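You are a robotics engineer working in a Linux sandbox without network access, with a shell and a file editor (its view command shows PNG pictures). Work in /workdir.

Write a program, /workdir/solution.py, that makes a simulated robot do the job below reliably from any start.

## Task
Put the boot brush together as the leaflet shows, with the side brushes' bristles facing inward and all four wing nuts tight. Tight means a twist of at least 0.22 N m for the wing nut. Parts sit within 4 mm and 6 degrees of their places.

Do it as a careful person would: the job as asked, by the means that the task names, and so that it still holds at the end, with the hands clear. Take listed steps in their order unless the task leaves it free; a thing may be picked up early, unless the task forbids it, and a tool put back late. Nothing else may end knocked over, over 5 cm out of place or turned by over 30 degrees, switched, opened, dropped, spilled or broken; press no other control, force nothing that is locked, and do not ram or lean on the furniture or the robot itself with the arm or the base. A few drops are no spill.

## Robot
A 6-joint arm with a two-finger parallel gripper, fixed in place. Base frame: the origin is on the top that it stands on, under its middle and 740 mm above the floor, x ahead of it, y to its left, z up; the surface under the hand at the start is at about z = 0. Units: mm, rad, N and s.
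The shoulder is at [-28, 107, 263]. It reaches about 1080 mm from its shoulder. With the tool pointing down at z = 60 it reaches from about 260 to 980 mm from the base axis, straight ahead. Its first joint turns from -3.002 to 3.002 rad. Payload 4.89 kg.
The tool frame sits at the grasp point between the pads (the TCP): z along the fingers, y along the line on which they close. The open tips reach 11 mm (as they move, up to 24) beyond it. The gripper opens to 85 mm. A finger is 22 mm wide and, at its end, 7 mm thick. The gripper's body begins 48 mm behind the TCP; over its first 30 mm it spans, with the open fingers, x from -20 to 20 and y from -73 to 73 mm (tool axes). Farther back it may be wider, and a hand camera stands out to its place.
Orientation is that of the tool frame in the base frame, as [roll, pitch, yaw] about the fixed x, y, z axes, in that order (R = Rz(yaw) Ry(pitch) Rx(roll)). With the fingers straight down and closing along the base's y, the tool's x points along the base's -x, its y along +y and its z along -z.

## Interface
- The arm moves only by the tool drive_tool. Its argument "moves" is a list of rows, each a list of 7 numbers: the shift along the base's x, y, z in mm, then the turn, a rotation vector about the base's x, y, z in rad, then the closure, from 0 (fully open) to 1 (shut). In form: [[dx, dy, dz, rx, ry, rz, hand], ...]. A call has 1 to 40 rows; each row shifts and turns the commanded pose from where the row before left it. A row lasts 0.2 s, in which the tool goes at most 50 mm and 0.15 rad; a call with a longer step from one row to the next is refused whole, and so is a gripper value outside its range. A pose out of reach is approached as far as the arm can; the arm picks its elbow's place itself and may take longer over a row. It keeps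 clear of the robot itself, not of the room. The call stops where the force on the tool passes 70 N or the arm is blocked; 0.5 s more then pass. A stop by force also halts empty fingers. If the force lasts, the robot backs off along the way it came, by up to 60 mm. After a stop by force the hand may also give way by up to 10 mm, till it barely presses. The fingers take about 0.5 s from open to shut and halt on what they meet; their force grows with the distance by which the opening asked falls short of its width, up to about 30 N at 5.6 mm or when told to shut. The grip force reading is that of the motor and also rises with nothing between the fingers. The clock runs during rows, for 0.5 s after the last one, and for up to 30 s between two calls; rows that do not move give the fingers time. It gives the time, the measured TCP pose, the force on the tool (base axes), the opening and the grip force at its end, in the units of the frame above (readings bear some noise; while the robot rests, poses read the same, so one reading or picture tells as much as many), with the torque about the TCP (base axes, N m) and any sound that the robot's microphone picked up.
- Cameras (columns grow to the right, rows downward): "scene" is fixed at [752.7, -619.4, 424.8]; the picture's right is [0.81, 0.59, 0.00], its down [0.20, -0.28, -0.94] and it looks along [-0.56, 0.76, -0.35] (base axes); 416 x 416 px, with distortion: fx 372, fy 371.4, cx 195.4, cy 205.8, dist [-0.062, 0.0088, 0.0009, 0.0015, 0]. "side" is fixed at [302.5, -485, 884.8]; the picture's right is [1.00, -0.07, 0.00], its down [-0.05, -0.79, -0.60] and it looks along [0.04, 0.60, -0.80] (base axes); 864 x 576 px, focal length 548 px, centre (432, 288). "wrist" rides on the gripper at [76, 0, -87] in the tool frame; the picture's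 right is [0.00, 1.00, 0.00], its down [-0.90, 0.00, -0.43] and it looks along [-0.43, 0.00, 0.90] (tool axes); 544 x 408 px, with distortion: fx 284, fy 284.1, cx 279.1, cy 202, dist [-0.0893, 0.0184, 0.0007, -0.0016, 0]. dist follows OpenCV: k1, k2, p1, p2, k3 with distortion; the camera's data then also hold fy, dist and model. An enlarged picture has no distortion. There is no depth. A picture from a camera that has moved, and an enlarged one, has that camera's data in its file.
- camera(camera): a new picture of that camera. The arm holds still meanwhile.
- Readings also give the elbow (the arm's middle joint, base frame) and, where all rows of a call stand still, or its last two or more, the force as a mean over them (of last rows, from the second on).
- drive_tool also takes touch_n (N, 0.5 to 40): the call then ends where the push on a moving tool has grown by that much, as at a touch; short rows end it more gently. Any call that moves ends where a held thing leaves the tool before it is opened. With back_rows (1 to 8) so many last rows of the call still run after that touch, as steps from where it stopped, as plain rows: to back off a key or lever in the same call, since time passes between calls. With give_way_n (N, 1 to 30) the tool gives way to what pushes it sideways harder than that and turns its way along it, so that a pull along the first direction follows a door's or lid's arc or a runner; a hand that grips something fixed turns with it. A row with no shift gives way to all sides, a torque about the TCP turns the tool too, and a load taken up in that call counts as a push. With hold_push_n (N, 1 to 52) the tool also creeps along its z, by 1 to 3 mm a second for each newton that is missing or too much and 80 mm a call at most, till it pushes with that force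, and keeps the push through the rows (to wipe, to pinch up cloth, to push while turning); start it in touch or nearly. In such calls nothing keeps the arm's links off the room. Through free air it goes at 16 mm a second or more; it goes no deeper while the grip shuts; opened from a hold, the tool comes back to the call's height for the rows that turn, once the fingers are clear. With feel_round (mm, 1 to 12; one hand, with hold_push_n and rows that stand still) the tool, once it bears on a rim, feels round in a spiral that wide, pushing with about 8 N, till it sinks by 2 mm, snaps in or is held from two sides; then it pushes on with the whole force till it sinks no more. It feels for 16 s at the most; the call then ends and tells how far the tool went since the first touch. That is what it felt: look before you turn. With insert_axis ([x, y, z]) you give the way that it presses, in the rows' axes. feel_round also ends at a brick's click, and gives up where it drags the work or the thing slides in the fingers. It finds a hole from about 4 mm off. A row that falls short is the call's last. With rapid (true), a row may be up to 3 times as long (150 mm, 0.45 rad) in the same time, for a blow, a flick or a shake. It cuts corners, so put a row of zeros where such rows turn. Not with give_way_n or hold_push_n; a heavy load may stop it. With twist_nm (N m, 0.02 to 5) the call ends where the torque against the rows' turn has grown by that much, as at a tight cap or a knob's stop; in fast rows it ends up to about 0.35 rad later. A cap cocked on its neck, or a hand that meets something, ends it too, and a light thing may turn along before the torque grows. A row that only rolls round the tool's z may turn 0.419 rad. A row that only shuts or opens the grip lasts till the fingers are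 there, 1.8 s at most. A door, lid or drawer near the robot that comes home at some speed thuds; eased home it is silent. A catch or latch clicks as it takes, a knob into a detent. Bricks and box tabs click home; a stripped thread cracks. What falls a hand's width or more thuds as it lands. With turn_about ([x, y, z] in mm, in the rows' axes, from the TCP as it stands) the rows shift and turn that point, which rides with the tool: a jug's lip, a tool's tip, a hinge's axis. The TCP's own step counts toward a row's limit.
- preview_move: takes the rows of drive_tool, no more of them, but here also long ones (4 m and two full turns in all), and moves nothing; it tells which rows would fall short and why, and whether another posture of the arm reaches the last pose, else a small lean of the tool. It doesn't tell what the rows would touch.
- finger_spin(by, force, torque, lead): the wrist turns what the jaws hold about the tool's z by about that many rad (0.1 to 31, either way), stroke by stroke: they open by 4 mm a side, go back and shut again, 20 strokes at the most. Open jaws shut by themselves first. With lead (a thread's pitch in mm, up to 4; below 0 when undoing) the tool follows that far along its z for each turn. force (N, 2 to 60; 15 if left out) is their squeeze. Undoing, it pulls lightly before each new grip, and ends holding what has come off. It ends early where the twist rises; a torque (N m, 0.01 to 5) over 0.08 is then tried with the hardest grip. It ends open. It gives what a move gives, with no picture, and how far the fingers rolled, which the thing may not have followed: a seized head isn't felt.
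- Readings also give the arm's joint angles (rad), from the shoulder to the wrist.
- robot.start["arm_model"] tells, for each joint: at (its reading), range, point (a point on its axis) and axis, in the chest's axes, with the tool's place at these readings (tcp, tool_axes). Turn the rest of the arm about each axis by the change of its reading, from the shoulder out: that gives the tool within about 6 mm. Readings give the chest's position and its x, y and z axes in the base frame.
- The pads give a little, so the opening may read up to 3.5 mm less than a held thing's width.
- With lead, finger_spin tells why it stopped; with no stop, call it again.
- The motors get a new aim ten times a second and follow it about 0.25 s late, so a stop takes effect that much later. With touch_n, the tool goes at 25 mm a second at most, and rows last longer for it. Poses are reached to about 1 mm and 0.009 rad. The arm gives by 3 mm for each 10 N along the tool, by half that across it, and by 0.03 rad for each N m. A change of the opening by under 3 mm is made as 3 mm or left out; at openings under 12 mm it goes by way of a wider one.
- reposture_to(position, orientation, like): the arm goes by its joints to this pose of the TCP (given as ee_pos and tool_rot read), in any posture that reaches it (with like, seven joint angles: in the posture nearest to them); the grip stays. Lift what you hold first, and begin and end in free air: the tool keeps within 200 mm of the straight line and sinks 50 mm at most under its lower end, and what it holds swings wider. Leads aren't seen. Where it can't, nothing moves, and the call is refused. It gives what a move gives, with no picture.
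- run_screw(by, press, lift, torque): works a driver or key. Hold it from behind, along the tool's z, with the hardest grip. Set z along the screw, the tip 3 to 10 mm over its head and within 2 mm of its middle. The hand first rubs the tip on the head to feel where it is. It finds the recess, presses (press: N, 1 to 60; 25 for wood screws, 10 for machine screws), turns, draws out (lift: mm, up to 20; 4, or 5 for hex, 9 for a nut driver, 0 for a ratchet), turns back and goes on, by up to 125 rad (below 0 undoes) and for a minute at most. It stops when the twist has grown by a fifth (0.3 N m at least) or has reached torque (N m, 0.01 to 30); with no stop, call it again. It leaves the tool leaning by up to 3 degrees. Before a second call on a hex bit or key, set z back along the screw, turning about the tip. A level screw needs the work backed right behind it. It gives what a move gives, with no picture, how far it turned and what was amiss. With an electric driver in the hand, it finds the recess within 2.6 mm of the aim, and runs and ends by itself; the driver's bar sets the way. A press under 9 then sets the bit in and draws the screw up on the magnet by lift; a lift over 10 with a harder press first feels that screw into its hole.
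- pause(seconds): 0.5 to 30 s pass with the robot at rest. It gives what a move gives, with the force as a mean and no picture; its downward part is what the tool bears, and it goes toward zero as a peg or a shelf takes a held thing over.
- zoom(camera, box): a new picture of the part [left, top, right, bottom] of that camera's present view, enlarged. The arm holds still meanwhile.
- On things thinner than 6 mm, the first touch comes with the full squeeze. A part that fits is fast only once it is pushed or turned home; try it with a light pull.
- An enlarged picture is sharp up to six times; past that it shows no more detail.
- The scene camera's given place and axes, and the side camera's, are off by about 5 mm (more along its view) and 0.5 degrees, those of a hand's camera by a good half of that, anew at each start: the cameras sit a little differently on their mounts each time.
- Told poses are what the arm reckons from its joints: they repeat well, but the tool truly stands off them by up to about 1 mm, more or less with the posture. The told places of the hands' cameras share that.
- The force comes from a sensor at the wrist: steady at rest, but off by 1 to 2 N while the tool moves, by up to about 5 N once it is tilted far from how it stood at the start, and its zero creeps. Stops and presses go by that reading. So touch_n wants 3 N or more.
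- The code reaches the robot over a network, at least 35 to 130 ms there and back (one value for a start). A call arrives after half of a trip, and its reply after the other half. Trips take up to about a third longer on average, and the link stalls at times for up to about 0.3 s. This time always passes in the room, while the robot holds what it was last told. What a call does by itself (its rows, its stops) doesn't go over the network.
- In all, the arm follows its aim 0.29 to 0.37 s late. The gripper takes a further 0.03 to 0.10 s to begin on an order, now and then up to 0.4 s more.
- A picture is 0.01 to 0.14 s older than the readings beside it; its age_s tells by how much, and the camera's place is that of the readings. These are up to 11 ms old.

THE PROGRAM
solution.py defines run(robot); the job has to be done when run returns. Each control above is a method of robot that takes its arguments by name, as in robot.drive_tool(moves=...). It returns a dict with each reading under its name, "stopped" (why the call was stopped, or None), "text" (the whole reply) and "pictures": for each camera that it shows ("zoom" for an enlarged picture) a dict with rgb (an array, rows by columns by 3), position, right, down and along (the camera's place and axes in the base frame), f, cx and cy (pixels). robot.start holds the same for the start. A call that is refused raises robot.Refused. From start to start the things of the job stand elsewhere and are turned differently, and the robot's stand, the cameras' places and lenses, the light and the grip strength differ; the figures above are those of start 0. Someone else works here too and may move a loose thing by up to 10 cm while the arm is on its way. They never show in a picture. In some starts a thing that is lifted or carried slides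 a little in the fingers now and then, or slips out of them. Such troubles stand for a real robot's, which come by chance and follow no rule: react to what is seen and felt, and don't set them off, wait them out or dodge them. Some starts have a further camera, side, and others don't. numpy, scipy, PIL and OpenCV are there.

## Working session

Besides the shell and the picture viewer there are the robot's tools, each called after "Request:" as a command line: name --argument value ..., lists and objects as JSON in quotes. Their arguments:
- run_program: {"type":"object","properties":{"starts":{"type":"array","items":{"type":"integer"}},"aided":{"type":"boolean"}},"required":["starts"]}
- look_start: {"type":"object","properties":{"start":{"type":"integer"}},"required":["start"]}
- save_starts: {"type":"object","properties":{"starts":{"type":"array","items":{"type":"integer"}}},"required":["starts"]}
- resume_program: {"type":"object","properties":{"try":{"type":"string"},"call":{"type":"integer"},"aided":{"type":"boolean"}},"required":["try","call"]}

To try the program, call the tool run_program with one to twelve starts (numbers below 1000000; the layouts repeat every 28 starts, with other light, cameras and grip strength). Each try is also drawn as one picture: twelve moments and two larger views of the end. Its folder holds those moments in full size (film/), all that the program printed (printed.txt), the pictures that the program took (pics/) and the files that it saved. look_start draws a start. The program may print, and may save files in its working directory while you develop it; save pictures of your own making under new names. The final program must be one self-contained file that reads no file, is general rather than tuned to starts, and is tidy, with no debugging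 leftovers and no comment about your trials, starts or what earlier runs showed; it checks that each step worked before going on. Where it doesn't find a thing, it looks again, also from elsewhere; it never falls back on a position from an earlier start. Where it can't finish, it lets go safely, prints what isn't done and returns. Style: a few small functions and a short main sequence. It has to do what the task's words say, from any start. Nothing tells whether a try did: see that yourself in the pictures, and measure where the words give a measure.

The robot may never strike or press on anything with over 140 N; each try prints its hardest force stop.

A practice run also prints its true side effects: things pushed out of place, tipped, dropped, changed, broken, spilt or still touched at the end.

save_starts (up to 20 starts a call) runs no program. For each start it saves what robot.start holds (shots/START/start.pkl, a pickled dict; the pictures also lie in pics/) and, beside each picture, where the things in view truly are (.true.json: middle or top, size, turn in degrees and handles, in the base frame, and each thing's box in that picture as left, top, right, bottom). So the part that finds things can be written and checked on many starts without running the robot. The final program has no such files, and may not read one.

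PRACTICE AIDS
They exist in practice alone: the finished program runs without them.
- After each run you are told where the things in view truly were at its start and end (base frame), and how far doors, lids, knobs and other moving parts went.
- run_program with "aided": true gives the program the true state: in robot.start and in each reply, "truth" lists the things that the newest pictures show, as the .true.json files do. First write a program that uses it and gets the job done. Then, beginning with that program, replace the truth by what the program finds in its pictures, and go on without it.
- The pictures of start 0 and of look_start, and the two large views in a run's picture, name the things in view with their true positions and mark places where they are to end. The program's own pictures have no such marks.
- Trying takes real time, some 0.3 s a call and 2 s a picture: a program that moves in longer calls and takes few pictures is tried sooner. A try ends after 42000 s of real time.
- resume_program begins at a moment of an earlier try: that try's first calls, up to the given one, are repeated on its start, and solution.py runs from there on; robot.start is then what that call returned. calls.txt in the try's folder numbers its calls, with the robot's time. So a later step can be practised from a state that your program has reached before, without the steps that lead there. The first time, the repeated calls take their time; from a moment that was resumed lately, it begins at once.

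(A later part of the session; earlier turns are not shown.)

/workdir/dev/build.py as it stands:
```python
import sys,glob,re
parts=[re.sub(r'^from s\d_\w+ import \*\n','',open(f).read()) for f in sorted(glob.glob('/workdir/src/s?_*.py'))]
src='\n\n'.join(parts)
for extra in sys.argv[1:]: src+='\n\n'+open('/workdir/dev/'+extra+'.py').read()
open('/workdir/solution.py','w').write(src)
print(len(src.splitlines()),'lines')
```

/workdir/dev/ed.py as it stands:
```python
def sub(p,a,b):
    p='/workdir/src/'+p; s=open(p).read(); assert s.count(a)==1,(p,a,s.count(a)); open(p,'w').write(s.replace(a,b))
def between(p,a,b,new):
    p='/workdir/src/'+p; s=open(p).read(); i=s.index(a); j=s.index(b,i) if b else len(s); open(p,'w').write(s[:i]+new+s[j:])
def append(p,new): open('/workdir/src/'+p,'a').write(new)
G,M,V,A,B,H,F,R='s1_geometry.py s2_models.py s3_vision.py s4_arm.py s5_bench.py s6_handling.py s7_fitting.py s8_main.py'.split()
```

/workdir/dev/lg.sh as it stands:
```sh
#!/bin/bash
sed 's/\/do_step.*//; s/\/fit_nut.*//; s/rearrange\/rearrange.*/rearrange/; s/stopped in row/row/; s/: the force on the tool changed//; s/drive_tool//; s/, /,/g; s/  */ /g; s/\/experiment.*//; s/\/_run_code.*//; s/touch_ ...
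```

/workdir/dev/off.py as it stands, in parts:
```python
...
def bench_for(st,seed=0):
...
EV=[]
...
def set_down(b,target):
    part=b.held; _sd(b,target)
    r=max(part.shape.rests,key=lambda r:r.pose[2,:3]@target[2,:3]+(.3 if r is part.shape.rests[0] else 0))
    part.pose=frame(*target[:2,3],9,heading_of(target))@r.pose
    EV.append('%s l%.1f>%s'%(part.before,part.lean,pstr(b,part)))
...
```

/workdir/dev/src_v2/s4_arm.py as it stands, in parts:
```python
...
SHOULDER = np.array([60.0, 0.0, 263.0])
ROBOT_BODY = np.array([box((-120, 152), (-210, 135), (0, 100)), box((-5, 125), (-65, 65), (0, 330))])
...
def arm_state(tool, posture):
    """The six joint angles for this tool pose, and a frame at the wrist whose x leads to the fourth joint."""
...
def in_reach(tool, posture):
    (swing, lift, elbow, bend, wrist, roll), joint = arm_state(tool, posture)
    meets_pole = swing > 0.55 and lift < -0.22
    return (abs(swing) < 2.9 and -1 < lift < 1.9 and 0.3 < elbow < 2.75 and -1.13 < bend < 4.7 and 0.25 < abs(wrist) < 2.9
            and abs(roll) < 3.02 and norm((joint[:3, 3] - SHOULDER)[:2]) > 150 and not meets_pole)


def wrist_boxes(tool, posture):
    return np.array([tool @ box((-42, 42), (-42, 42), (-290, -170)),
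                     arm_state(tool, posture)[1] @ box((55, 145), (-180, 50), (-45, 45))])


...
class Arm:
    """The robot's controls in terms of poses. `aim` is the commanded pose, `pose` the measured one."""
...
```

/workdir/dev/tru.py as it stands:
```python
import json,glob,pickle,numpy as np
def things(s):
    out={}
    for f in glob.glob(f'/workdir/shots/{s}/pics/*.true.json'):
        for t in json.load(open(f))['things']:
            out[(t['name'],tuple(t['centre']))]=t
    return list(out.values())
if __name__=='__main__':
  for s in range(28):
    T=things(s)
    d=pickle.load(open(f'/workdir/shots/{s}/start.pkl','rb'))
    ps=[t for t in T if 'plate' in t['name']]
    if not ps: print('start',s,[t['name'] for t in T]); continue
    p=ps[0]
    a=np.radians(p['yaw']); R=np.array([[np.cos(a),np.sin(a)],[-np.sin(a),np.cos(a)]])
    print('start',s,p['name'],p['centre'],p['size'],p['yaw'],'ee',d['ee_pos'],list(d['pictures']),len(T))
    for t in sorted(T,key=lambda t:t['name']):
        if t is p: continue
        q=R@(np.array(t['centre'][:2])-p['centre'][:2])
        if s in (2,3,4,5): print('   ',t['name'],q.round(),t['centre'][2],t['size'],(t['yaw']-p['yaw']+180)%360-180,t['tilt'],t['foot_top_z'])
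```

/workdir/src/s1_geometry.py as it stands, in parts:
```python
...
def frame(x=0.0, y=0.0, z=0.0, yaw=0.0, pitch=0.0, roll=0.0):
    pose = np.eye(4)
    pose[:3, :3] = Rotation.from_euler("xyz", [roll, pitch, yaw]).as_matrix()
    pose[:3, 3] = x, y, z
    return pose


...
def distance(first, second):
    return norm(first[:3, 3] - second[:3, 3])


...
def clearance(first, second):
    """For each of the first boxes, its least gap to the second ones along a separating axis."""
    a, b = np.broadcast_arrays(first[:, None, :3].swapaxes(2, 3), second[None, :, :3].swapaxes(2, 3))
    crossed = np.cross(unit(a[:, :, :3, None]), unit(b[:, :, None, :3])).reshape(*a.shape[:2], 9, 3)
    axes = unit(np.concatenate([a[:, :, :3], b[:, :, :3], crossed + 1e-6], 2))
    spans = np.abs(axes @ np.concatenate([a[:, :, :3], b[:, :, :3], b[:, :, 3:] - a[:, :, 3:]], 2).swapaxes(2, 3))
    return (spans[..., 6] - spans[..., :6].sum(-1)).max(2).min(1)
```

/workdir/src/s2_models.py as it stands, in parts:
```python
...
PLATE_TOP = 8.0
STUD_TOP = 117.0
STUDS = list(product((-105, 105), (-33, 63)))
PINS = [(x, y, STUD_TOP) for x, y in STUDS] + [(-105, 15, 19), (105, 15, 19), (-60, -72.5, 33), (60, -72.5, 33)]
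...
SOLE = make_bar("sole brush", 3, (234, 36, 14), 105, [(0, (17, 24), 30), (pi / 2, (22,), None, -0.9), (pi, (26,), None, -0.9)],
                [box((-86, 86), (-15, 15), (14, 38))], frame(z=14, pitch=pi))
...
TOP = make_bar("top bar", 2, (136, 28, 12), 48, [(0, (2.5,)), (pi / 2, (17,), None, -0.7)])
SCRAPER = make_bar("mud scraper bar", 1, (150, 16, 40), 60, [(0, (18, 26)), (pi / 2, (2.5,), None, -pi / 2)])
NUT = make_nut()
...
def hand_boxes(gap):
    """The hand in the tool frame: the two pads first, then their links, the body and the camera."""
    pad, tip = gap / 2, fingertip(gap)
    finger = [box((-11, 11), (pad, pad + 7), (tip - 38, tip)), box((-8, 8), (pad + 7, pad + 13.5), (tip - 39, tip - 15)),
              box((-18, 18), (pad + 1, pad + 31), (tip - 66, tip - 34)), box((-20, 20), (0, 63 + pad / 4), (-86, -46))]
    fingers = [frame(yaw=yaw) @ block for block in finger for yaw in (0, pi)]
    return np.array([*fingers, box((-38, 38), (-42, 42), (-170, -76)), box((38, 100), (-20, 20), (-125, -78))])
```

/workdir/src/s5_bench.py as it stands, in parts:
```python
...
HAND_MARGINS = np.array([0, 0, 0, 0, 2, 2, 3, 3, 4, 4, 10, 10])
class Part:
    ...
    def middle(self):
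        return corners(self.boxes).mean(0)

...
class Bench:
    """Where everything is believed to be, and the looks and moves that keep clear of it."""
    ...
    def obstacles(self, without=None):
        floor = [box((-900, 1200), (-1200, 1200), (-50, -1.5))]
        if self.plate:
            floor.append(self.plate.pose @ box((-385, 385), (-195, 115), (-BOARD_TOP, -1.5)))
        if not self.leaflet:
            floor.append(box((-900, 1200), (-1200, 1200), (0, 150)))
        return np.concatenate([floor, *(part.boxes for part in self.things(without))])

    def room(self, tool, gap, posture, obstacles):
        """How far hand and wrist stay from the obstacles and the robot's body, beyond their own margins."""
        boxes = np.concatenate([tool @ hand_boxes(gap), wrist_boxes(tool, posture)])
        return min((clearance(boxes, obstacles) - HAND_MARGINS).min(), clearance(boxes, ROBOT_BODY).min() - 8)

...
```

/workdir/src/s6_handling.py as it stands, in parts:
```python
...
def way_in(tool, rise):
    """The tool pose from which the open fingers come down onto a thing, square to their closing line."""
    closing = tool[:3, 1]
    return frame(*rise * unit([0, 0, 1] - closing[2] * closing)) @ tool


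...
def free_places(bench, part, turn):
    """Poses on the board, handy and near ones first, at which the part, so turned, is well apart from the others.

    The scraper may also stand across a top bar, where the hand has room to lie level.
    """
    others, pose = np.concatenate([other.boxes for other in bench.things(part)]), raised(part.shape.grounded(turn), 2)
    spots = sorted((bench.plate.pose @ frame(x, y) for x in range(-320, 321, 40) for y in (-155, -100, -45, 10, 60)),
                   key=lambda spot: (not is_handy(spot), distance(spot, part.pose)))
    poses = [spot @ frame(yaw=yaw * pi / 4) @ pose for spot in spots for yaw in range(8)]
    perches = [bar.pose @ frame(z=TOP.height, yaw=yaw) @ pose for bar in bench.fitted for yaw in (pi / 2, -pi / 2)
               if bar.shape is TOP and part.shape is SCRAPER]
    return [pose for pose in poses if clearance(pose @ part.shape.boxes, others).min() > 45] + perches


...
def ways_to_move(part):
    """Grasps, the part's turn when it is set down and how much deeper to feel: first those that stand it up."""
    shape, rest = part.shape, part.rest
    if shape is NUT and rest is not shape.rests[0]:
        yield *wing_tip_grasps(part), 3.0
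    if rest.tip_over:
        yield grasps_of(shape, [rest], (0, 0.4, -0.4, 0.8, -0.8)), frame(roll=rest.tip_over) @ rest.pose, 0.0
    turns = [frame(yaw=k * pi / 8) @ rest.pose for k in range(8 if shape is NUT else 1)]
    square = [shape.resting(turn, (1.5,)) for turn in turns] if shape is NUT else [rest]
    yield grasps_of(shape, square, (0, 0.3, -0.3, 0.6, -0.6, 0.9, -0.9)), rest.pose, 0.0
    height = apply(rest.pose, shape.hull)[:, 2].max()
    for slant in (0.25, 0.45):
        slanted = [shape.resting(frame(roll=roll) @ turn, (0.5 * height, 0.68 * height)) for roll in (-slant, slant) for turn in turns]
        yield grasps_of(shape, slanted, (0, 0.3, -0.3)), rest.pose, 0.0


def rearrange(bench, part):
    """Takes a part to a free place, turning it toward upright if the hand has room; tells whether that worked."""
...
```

```bash
cd /workdir/dev; cat > d6.py <<'E'
from off import *
b=bench_for(5)
part=min([p for p in b.loose if p.shape is SOLE],key=lambda p:p.middle[0]); print(part.middle, [ (p.shape.name,p.middle.round()) for p in b.loose if distance(p.pose,part.pose)<250])
obs=b.obstacles(part)
def why(tool,posture):
    (swing, lift, elbow, bend, wrist, roll), joint = arm_state(tool, posture)
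    r=''
    if not -1<lift<1.9: r+='L'
    if not .3<elbow<2.75: r+='E'
    if not -1.13<bend<4.7: r+='B'
    if not .25<abs(wrist)<2.9: r+='W'
    if abs(roll)>3.02: r+='r'
    if norm((joint[:3, 3] - SHOULDER)[:2]) <= 150: r+='R'
    if swing > 0.55 and lift < -0.22: r+='P'
    return r or '.'
rows=[]
for k,(gr,turn,dp) in enumerate(ways_to_move(part)):
  for post in (1,-1):
    for g,w in gr:
        tool=part.pose@g
        reach=[why(way_in(tool,r),post) for r in (0,60,max(60,200-tool[2,3]))]
        bx=np.concatenate([tool @ hand_boxes(w+6), wrist_boxes(tool, post)])
        c1=clearance(bx,obs)-HAND_MARGINS; c2=clearance(bx,ROBOT_BODY)-8
        rows.append((min(c1.min(),c2.min())-6*sum(r!='.' for r in reach),k,post,round(w),tool[:3,3].round(),tool[:3,2].round(2),reach,c1.min().round(),c1.argmin(),c2.min().round(),c2.argmin()))
for r in sorted(rows,key=lambda r:-r[0])[:14]: print(*r[1:])
E
python3 d6.py
```

```text
[ 136.  -339.    25.5] [('mud scraper bar', array([ 255., -340.,   29.])), ('sole brush', array([ 136., -339.,   26.])), ('spacer rail', array([ 356., -254.,   24.]))]
0 1 30 [ 105. -381.   59.] [ 0.2  0.2 -1. ] ['.', '.', '.'] 35.0 0 93.0 9
0 1 30 [  97. -393.   59.] [ 0.2  0.2 -1. ] ['.', '.', '.'] 35.0 0 105.0 9
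0 1 30 [  88. -405.   59.] [ 0.2  0.2 -1. ] ['.', '.', '.'] 35.0 0 117.0 9
0 1 30 [  96. -394.   59.] [-0.2 -0.2 -1. ] ['.', '.', '.'] 35.0 0 83.0 11
0 -1 30 [  96. -394.   59.] [-0.2 -0.2 -1. ] ['.', '.', '.'] 35.0 0 102.0 10
0 1 30 [ 105. -381.   59.] [ 0.2  0.2 -1. ] ['.', '.', '.'] 35.0 0 119.0 6
0 1 30 [  97. -393.   59.] [ 0.2  0.2 -1. ] ['.', '.', '.'] 35.0 0 131.0 6
0 1 30 [  96. -394.   59.] [-0.2 -0.2 -1. ] ['.', '.', '.'] 35.0 0 67.0 9
0 1 30 [  88. -405.   59.] [ 0.2  0.2 -1. ] ['.', '.', '.'] 35.0 0 143.0 6
0 -1 30 [  96. -394.   59.] [-0.2 -0.2 -1. ] ['.', '.', '.'] 35.0 0 67.0 9
0 1 30 [ 102. -386.   59.] [ 0.3  0.5 -0.8] ['.', '.', '.'] 35.0 0 132.0 4
0 1 30 [  93. -398.   59.] [ 0.3  0.5 -0.8] ['.', '.', '.'] 35.0 0 145.0 4
0 1 30 [ 100. -389.   59.] [-0.3 -0.5 -0.8] ['.', '.', '.'] 35.0 0 35.0 9
0 1 30 [  84. -410.   59.] [ 0.3  0.5 -0.8] ['.', '.', '.'] 35.0 0 157.0 4
```

```bash
cd /workdir/dev; sed -i 's/key=lambda p:p.middle\[0\])/key=lambda p:norm(p.middle[:2]))/' d6.py; python3 d6.py; ls ../runs/005_start5/pics | head -3
```

```text
[197.  -70.   25.5] [('sole brush', array([197., -70.,  26.])), ('sole brush', array([183., 175.,  26.])), ('spacer rail', array([ 356., -254.,   24.])), ('wing nut', array([244., 109.,  17.]))]
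2 -1 46 [208. -85.  48.] [-0.4 -0.  -0.9] ['.', '.', '.'] 7.0 0 2.0 5
2 -1 46 [208. -85.  48.] [-0.4  0.  -0.9] ['.', '.', '.'] 7.0 1 2.0 4
2 -1 46 [ 208. -100.   48.] [-0.4 -0.  -0.9] ['.', '.', '.'] 6.0 4 2.0 5
2 -1 46 [ 208. -100.   48.] [-0.4  0.  -0.9] ['.', '.', '.'] 6.0 5 2.0 4
2 -1 46 [208. -70.  48.] [-0.4 -0.  -0.9] ['.', '.', '.'] 7.0 0 2.0 5
2 -1 46 [208. -70.  48.] [-0.4  0.  -0.9] ['.', '.', '.'] 7.0 1 2.0 4
2 -1 46 [208. -55.  48.] [-0.4 -0.  -0.9] ['.', '.', '.'] 7.0 0 2.0 5
2 -1 46 [208. -55.  48.] [-0.4  0.  -0.9] ['.', '.', '.'] 7.0 1 2.0 4
2 -1 46 [208. -40.  48.] [-0.4 -0.  -0.9] ['.', '.', '.'] 6.0 4 2.0 5
2 -1 46 [208. -40.  48.] [-0.4  0.  -0.9] ['.', '.', '.'] 6.0 5 2.0 4
2 1 46 [209. -76.  50.] [-0.4  0.3 -0.9] ['.', '.', '.'] 7.0 0 1.0 5
2 1 46 [209. -76.  50.] [-0.4  0.3 -0.9] ['.', '.', '.'] 7.0 1 1.0 4
2 1 46 [209. -91.  50.] [-0.4  0.3 -0.9] ['.', '.', '.'] 7.0 0 1.0 5
2 1 46 [209. -91.  50.] [-0.4  0.3 -0.9] ['.', '.', '.'] 7.0 1 1.0 4
000_scene.json
000_scene.png
000_side.json
```

View /workdir/shots/5/pics/000_scene.png

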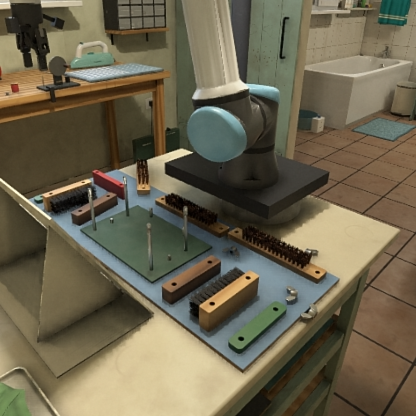

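```bash
cd /workdir/dev; cat > d7.py <<'E'
from off import *
import off
b=bench_for(5)
part=min([p for p in b.loose if p.shape is SOLE],key=lambda p:norm(p.middle[:2]))
r0=Bench.route; c0=Arm.can_follow
def route(s,goal):
    r=r0(s,goal); print('route',goal[:3,3].round(),s.arm.posture,bool(r)); return r
Bench.route=route
print(rearrange(b,part),EV)
obs=b.obstacles(part)
for k,(gr,turn,dp) in enumerate(ways_to_move(part)):
  T=free_places(b,part,turn); print(k,len(gr),len(T))
  for post in (1,-1):
    for g,w in gr:
        tool=part.pose@g
        if not all(in_reach(way_in(tool,r),post) for r in (0,60,max(60,200-tool[2,3]))): continue
        rooms=[round(float(b.room(way_in(tool,r),gap,post,obs)),1) for r,gap in zip((0,0,25,50),(w,w+6,w+6,w+6))]
        if min(rooms)>-2: print(k,post,tool[:3,3].round(),rooms)
E
python3 d7.py | head -30
```

```text
False []
0 308 0
1 264 0
2 264 0
2 1 [209. -76.  50.] [3.1, 0.8, 11.7, 29.1]
2 1 [209. -76.  50.] [3.1, 0.8, 11.7, 29.1]
2 1 [209. -61.  50.] [2.1, 0.8, 11.7, 23.2]
2 1 [209. -61.  50.] [2.1, 0.8, 11.7, 23.2]
2 1 [209. -91.  50.] [3.1, 0.8, 10.3, 17.6]
2 1 [209. -91.  50.] [3.1, 0.8, 10.3, 17.6]
2 -1 [205. -70.  41.] [1.5, -0.6, 10.3, 25.9]
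2 -1 [205. -70.  41.] [1.5, -0.6, 10.3, 25.9]
2 -1 [205. -55.  41.] [1.5, -0.6, 10.3, 25.9]
2 -1 [205. -55.  41.] [1.5, -0.6, 10.3, 25.9]
2 -1 [205. -85.  41.] [1.5, -0.6, 10.3, 25.9]
2 -1 [205. -85.  41.] [1.5, -0.6, 10.3, 25.9]
2 -1 [208. -70.  48.] [4.7, 2.4, 13.3, 31.0]
2 -1 [208. -70.  48.] [4.7, 2.4, 13.3, 31.0]
2 -1 [205. -40.  41.] [1.5, -0.6, 7.3, 22.3]
2 -1 [205. -40.  41.] [1.5, -0.6, 7.3, 22.3]
2 -1 [ 205. -100.   41.] [1.5, -0.6, 7.3, 22.3]
2 -1 [ 205. -100.   41.] [1.5, -0.6, 7.3, 22.3]
2 -1 [208. -55.  48.] [4.7, 2.4, 13.3, 30.0]
2 -1 [208. -55.  48.] [4.7, 2.4, 13.3, 30.0]
2 -1 [208. -85.  48.] [4.7, 2.4, 13.3, 30.0]
2 -1 [208. -85.  48.] [4.7, 2.4, 13.3, 30.0]
2 -1 [208. -40.  48.] [4.7, 2.4, 13.3, 23.8]
2 -1 [208. -40.  48.] [4.7, 2.4, 13.3, 23.8]
2 -1 [ 208. -100.   48.] [4.7, 2.4, 13.3, 23.8]
2 -1 [ 208. -100.   48.] [4.7, 2.4, 13.3, 23.8]
```

```bash
cd /workdir/dev; cat > p1.py <<'E'
from ed import *
sub(H,'''    The scraper may also stand across a top bar, where the hand has room to lie level.
''','''    Failing that, a bar may lie across the sole brushes, and the scraper across a top bar, where the hand can lie level.
''')
sub(H,'''    perches = [bar.pose @ frame(z=TOP.height, yaw=yaw) @ pose for bar in bench.fitted for yaw in (pi / 2, -pi / 2)
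               if bar.shape is TOP and part.shape is SCRAPER]
    return [pose for pose in poses if clearance(pose @ part.shape.boxes, others).min() > 45] + perches
''','''    perches = [bar.pose @ frame(z=TOP.height) for bar in bench.fitted if bar.shape is TOP and part.shape is SCRAPER]
    if part.shape is not NUT and len(bench.fitted) > 1:
        perches.append(bench.plate.pose @ frame(0, 30, BRISTLE_TOP))
    return ([pose for pose in poses if clearance(pose @ part.shape.boxes, others).min() > 45]
            + [perch @ frame(yaw=yaw) @ pose for perch in perches for yaw in (pi / 2, -pi / 2)])
''')
sub(M,'STUD_TOP = 117.0\n','BRISTLE_TOP = 46.0\nSTUD_TOP = 117.0\n')
sub(H,'for slant in (0.25, 0.45):','for slant in (0.25, 0.45, 0.6):')
E
python3 p1.py; sed -i "s/part.pose=frame(\*target\[:2,3\],9,heading_of(target))@r.pose/part.pose=frame(*target[:2,3],Part(part.shape,target).bottom-2,heading_of(target))@r.pose/" off.py; cd ..; python3 dev/build.py; cd dev; (python3 off.py $(seq 0 13) > o1.txt &  python3 off.py $(seq 14 27) > o2.txt; wait); cat o1.txt o2.txt | sed 's/wing([^;]*l0\.[0-2]>[^;]*;\?//g' | cut -c1-250
```

```text
1278 lines
0 3s flips 1 top (-331,92|-1|0) lean 0.4
1 4s flips 1   
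2 3s flips 2 
3 3s flips 1 
4 5s flips 2   wing(-342,129|16|89) l0.3>wing(-320,71|0|89); 
5 17s flips 2 sole(0,-148|0|0) l0.5>sole(0,30|89|0);    wing(-394,-66|91|89) l0.6>wing(-320,-34|0|89);  mud (270,-90|0|0) lean 0.6
6 3s flips 1 sole(0,-148|0|0) lean 0.6;   
7 5s flips 1     
8 4s flips 1 wing(-174,-60|-5|89) l0.4>wing(-202,8|145|0);   
9 3s flips 1 top (-362,106|173|0) lean 0.6; top (351,107|159|0) lean 0.4; 
10 3s flips 3  
11 3s flips 1  
12 4s flips 1    
13 3s flips 1 sole(0,-148|0|0) lean 0.6; 
14 3s flips 1 sole(0,-147|0|0) lean 0.6; sole(-245,-162|0|0) lean 0.6;  
15 3s flips 1 top (-360,97|164|0) lean 0.4;  
16 3s flips 1  wing(-298,-230|12|89) l0.4>wing(-322,-157|145|0)
17 6s flips 6    wing(-329,-217|-146|89) l0.9>wing(-280,-56|180|89);  
18 2s flips 1 sole(0,-148|0|0) lean 0.6; 
19 3s flips 1 
20 3s flips 1  
21 3s flips 1 
22 4s flips 3 sole(0,-147|0|0) lean 0.6; sole(-245,-162|0|0) lean 0.6;  wing(-299,-209|173|89) l0.4>wing(-322,-102|145|0); wing(-395,-162|74|89) l0.6>wing(-328,-92|44|89); wing(-321,-99|44|89) l0.4>wing(-322,-102|124|0)
23 4s flips 1  
24 4s flips 1 sole(0,-147|0|0) lean 0.6; sole(-245,-162|0|0) lean 0.6;  wing(-341,-205|171|89) l0.6>wing(-328,-53|135|89);  
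25 3s flips 2 sole(0,-147|0|0) lean 0.6; sole(-245,-162|0|0) lean 0.6;  
26 3s flips 1  
27 4s flips 1   
```

```bash
cd /workdir; python3 dev/build.py hook
```

```text
1349 lines
```

Request:
run_program --starts '[33,45,50,52]'

```text
start 33: the program ran to its end; ended at 2422 s after 1761 calls; force stops 0; side effects: none; picture: runs/021_start33/film.png
truly, at the start (base frame, mm): mud scraper bar middle [255.0, -340.0, 29.0], turned -90.0 degrees; sole brush middle [197.0, -70.0, 28.0], turned -90.0 degrees; sole brush middle [183.0, 175.0, 28.0], turned -90.0 degrees; sole brush middle [136.0, -339.0, 27.0], turned -126.0 degrees; spacer rail middle [375.0, 120.0, 24.0], turned -90.0 degrees; side brush middle [375.0, 200.0, 32.0], turned -90.0 degrees; top bar middle [375.0, 280.0, 15.0], turned -90.0 degrees; spacer rail middle [356.0, -254.0, 24.0], turned 101.0 degrees; side brush middle [375.0, -340.0, 32.0], turned 90.0 degrees; top bar middle [375.0, -420.0, 15.0], turned -90.0 degrees; wing nut middle [269.0, 276.0, 18.0], turned 32.0 degrees; wing nut middle [118.0, 227.0, 9.0], turned -179.0 degrees; wing nut middle [279.0, 323.0, 10.0], turned 2.0 degrees; wing nut middle [245.0, 109.0, 18.0], turned 101.0 degrees; boot brush leaflet middle [572.0, -86.0, 133.0], turned -90.0 degrees; small yellow t-shirt middle [813.0, -130.0, 22.0], its own corners (two of the hem, then the upper outer ends) [[864.0, -107.0, 3.0], [809.0, -136.0, 2.0], [781.0, -68.0, 1.0], [857.0, -245.0, 1.0]], the middle of its top edge [768.0, -165.0, 2.0], 22% lying open
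truly, at the end (base frame, mm): mud scraper bar middle [272.0, -69.0, 37.0], turned 90.0 degrees; sole brush middle [312.0, -70.0, 36.0], turned -90.0 degrees; sole brush middle [360.0, -69.0, 36.0], turned -90.0 degrees; sole brush middle [408.0, -68.0, 36.0], turned 90.0 degrees; spacer rail middle [360.0, 36.0, 46.0], turned -90.0 degrees; side brush middle [360.0, 21.0, 83.0], turned -90.0 degrees; top bar middle [360.0, 36.0, 112.0], turned -90.0 degrees; spacer rail middle [361.0, -174.0, 46.0], turned 90.0 degrees; side brush middle [361.0, -159.0, 83.0], turned 90.0 degrees; top bar middle [361.0, -174.0, 112.0], turned -90.0 degrees; wing nut middle [407.0, 36.0, 128.0], turned -30.0 degrees; wing nut middle [312.0, -174.0, 128.0], turned 118.0 degrees; wing nut middle [408.0, -174.0, 128.0], turned 115.0 degrees; wing nut middle [311.0, 36.0, 128.0], turned 146.0 degrees; boot brush plate middle [345.0, -69.0, 67.0], turned -90.0 degrees; blue work board middle [305.0, -70.0, 5.0], turned -90.0 degrees
Setback: a move ended early (stopped in row 5: the held thing left the tool; the commanded pose is now the measured one)
Setback: a move ended early (stopped in row 1: the held thing left the tool; the commanded pose is now the measured one)
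Setback: the fingers met something beside the wing nut
Setback: the fingers met something beside the wing nut
Setback: a move ended early (stopped in row 4: the held thing left the tool; the commanded pose is now the measured one)
Setback: a move ended early (stopped in row 13: the held thing left the tool; the commanded pose is now the measured one)
Setback: no wing nut can be taken
Setback: no wing nut can be taken
The boot brush is assembled.
real 3798 s, cpu 763 s, sim 2422 s, 239 pictures

start 45: the program ran to its end; ended at 1992 s after 1157 calls; force stops 0; side effects: none; picture: runs/021_start45/film.png
truly, at the start (base frame, mm): mud scraper bar middle [607.0, -200.0, 29.0], turned 116.0 degrees; sole brush middle [366.0, -16.0, 28.0], turned -45.0 degrees; sole brush middle [182.0, 147.0, 28.0], turned -45.0 degrees; sole brush middle [443.0, -270.0, 24.0], turned 89.0 degrees; spacer rail middle [357.0, 244.0, 24.0], turned -45.0 degrees; side brush middle [300.0, 301.0, 32.0], turned -45.0 degrees; top bar middle [244.0, 357.0, 15.0], turned -45.0 degrees; spacer rail middle [626.0, -25.0, 24.0], turned -45.0 degrees; side brush middle [683.0, -81.0, 32.0], turned 135.0 degrees; top bar middle [739.0, -138.0, 15.0], turned -45.0 degrees; wing nut middle [160.0, 293.0, 18.0], turned -16.0 degrees; wing nut middle [84.0, 168.0, 9.0], turned 169.0 degrees; wing nut middle [223.0, 248.0, 18.0], turned -52.0 degrees; wing nut middle [285.0, 147.0, 18.0], turned -106.0 degrees
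truly, at the end (base frame, mm): mud scraper bar middle [418.0, 39.0, 37.0], turned -45.0 degrees; sole brush middle [481.0, 100.0, 36.0], turned -45.0 degrees; sole brush middle [514.0, 134.0, 36.0], turned 135.0 degrees; sole brush middle [446.0, 66.0, 36.0], turned -45.0 degrees; spacer rail middle [406.0, 175.0, 46.0], turned -45.0 degrees; side brush middle [416.0, 164.0, 83.0], turned -45.0 degrees; top bar middle [406.0, 174.0, 112.0], turned -45.0 degrees; spacer rail middle [555.0, 25.0, 46.0], turned -45.0 degrees; side brush middle [545.0, 37.0, 83.0], turned 135.0 degrees; top bar middle [555.0, 26.0, 112.0], turned -45.0 degrees; wing nut middle [521.0, -8.0, 128.0], turned -18.0 degrees; wing nut middle [588.0, 60.0, 128.0], turned 159.0 degrees; wing nut middle [440.0, 208.0, 128.0], turned 11.0 degrees; wing nut middle [372.0, 141.0, 128.0], turned -166.0 degrees; boot brush plate middle [470.0, 89.0, 67.0], turned -45.0 degrees; blue work board middle [441.0, 61.0, 5.0], turned -45.0 degrees
Setback: the fingers met something beside the wing nut
Setback: the fingers missed the wing nut
Setback: no wing nut can be taken
Setback: a move ended early (stopped in row 2: the held thing left the tool; the commanded pose is now the measured one)
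The boot brush is assembled.
real 3169 s, cpu 414 s, sim 1992 s, 165 pictures

start 50: the program ran to its end; ended at 1854 s after 1191 calls; force stops 0; side effects: none; picture: runs/021_start50/film.png
truly, at the start (base frame, mm): mud scraper bar middle [471.0, -34.0, 29.0], turned 144.0 degrees; sole brush middle [260.0, 90.0, 28.0], turned -45.0 degrees; sole brush middle [76.0, 253.0, 28.0], turned -45.0 degrees; sole brush middle [393.0, -173.0, 25.0], turned -170.0 degrees; spacer rail middle [236.0, 341.0, 24.0], turned 147.0 degrees; side brush middle [194.0, 407.0, 32.0], turned -45.0 degrees; top bar middle [138.0, 463.0, 15.0], turned -45.0 degrees; spacer rail middle [520.0, 81.0, 24.0], turned -45.0 degrees; side brush middle [576.0, 24.0, 32.0], turned 135.0 degrees; top bar middle [633.0, -32.0, 15.0], turned -45.0 degrees; wing nut middle [6.0, 258.0, 9.0], turned 128.0 degrees; wing nut middle [-30.0, 358.0, 8.0], turned 29.0 degrees; wing nut middle [41.0, 376.0, 18.0], turned 46.0 degrees; wing nut middle [166.0, 265.0, 19.0], turned 45.0 degrees
truly, at the end (base frame, mm): mud scraper bar middle [471.0, -34.0, 29.0], turned 144.0 degrees; sole brush middle [375.0, 205.0, 36.0], turned -46.0 degrees; sole brush middle [410.0, 238.0, 36.0], turned 134.0 degrees; sole brush middle [342.0, 171.0, 36.0], turned 135.0 degrees; spacer rail middle [449.0, 130.0, 46.0], turned 135.0 degrees; side brush middle [312.0, 270.0, 83.0], turned -46.0 degrees; top bar middle [302.0, 280.0, 112.0], turned -46.0 degrees; spacer rail middle [301.0, 280.0, 46.0], turned -45.0 degrees; side brush middle [439.0, 142.0, 84.0], turned 134.0 degrees; top bar middle [449.0, 131.0, 112.0], turned -46.0 degrees; wing nut middle [6.0, 258.0, 9.0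], turned 128.0 degrees; wing nut middle [-30.0, 358.0, 8.0], turned 29.0 degrees; wing nut middle [336.0, 314.0, 128.0], turned -142.0 degrees; wing nut middle [268.0, 247.0, 128.0], turned 11.0 degrees; green bottle cap middle [-30.0, 232.0, -178.0], turned -45.0 degrees; blue bottle cap middle [28.0, 290.0, -178.0], turned -45.0 degrees
Setback: a move ended early (stopped in row 5: the held thing left the tool; the commanded pose is now the measured one)
Setback: the fingers met something beside the wing nut
Setback: the fingers met something beside the wing nut
Setback: the wing nut is no longer where it was
Setback: the wing nut is no longer where it was
Setback: the wing nut is no longer where it was
Setback: the wing nut is no longer where it was
Setback: the wing nut is no longer where it was
Setback: the wing nut is no longer where it was
Not done; still to be fitted: wing nut, wing nut, mud scraper bar.
real 2891 s, cpu 680 s, sim 1854 s, 206 pictures

start 52: the program ran to its end; ended at 1252 s after 866 calls; force stops 0; side effects: none; picture: runs/021_start52/film.png
truly, at the start (base frame, mm): mud scraper bar middle [491.0, -60.0, 29.0], turned -45.0 degrees; sole brush middle [260.0, 90.0, 28.0], turned -45.0 degrees; sole brush middle [76.0, 253.0, 28.0], turned -45.0 degrees; sole brush middle [416.0, -158.0, 26.0], turned 1.0 degrees; spacer rail middle [251.0, 350.0, 24.0], turned -45.0 degrees; side brush middle [231.0, 430.0, 32.0], turned 141.0 degrees; top bar middle [138.0, 463.0, 15.0], turned -45.0 degrees; spacer rail middle [520.0, 81.0, 24.0], turned -45.0 degrees; side brush middle [576.0, 24.0, 32.0], turned 135.0 degrees; top bar middle [687.0, 22.0, 15.0], turned -32.0 degrees; wing nut middle [-21.0, 291.0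, 8.0], turned 126.0 degrees; wing nut middle [88.0, 343.0, 19.0], turned 45.0 degrees; wing nut middle [-2.0, 372.0, 18.0], turned -138.0 degrees; wing nut middle [185.0, 257.0, 18.0], turned -70.0 degrees
truly, at the end (base frame, mm): mud scraper bar middle [314.0, 144.0, 37.0], turned 136.0 degrees; sole brush middle [374.0, 207.0, 36.0], turned -45.0 degrees; sole brush middle [408.0, 241.0, 36.0], turned -45.0 degrees; sole brush middle [341.0, 173.0, 36.0], turned -44.0 degrees; spacer rail middle [301.0, 281.0, 46.0], turned -45.0 degrees; side brush middle [311.0, 270.0, 83.0], turned -45.0 degrees; top bar middle [300.0, 281.0, 112.0], turned -45.0 degrees; spacer rail middle [449.0, 133.0, 46.0], turned -45.0 degrees; side brush middle [440.0, 144.0, 83.0], turned 135.0 degrees; top bar middle [450.0, 133.0, 112.0], turned -45.0 degrees; wing nut middle [416.0, 99.0, 128.0], turned 163.0 degrees; wing nut middle [266.0, 246.0, 128.0], turned -162.0 degrees; wing nut middle [483.0, 167.0, 128.0], turned -169.0 degrees; wing nut middle [334.0, 315.0, 128.0], turned 40.0 degrees; boot brush plate middle [364.0, 196.0, 67.0], turned -45.0 degrees; blue work board middle [335.0, 166.0, 5.0], turned -45.0 degrees
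The boot brush is assembled.
real 2114 s, cpu 109 s, sim 1252 s, 98 pictures
```

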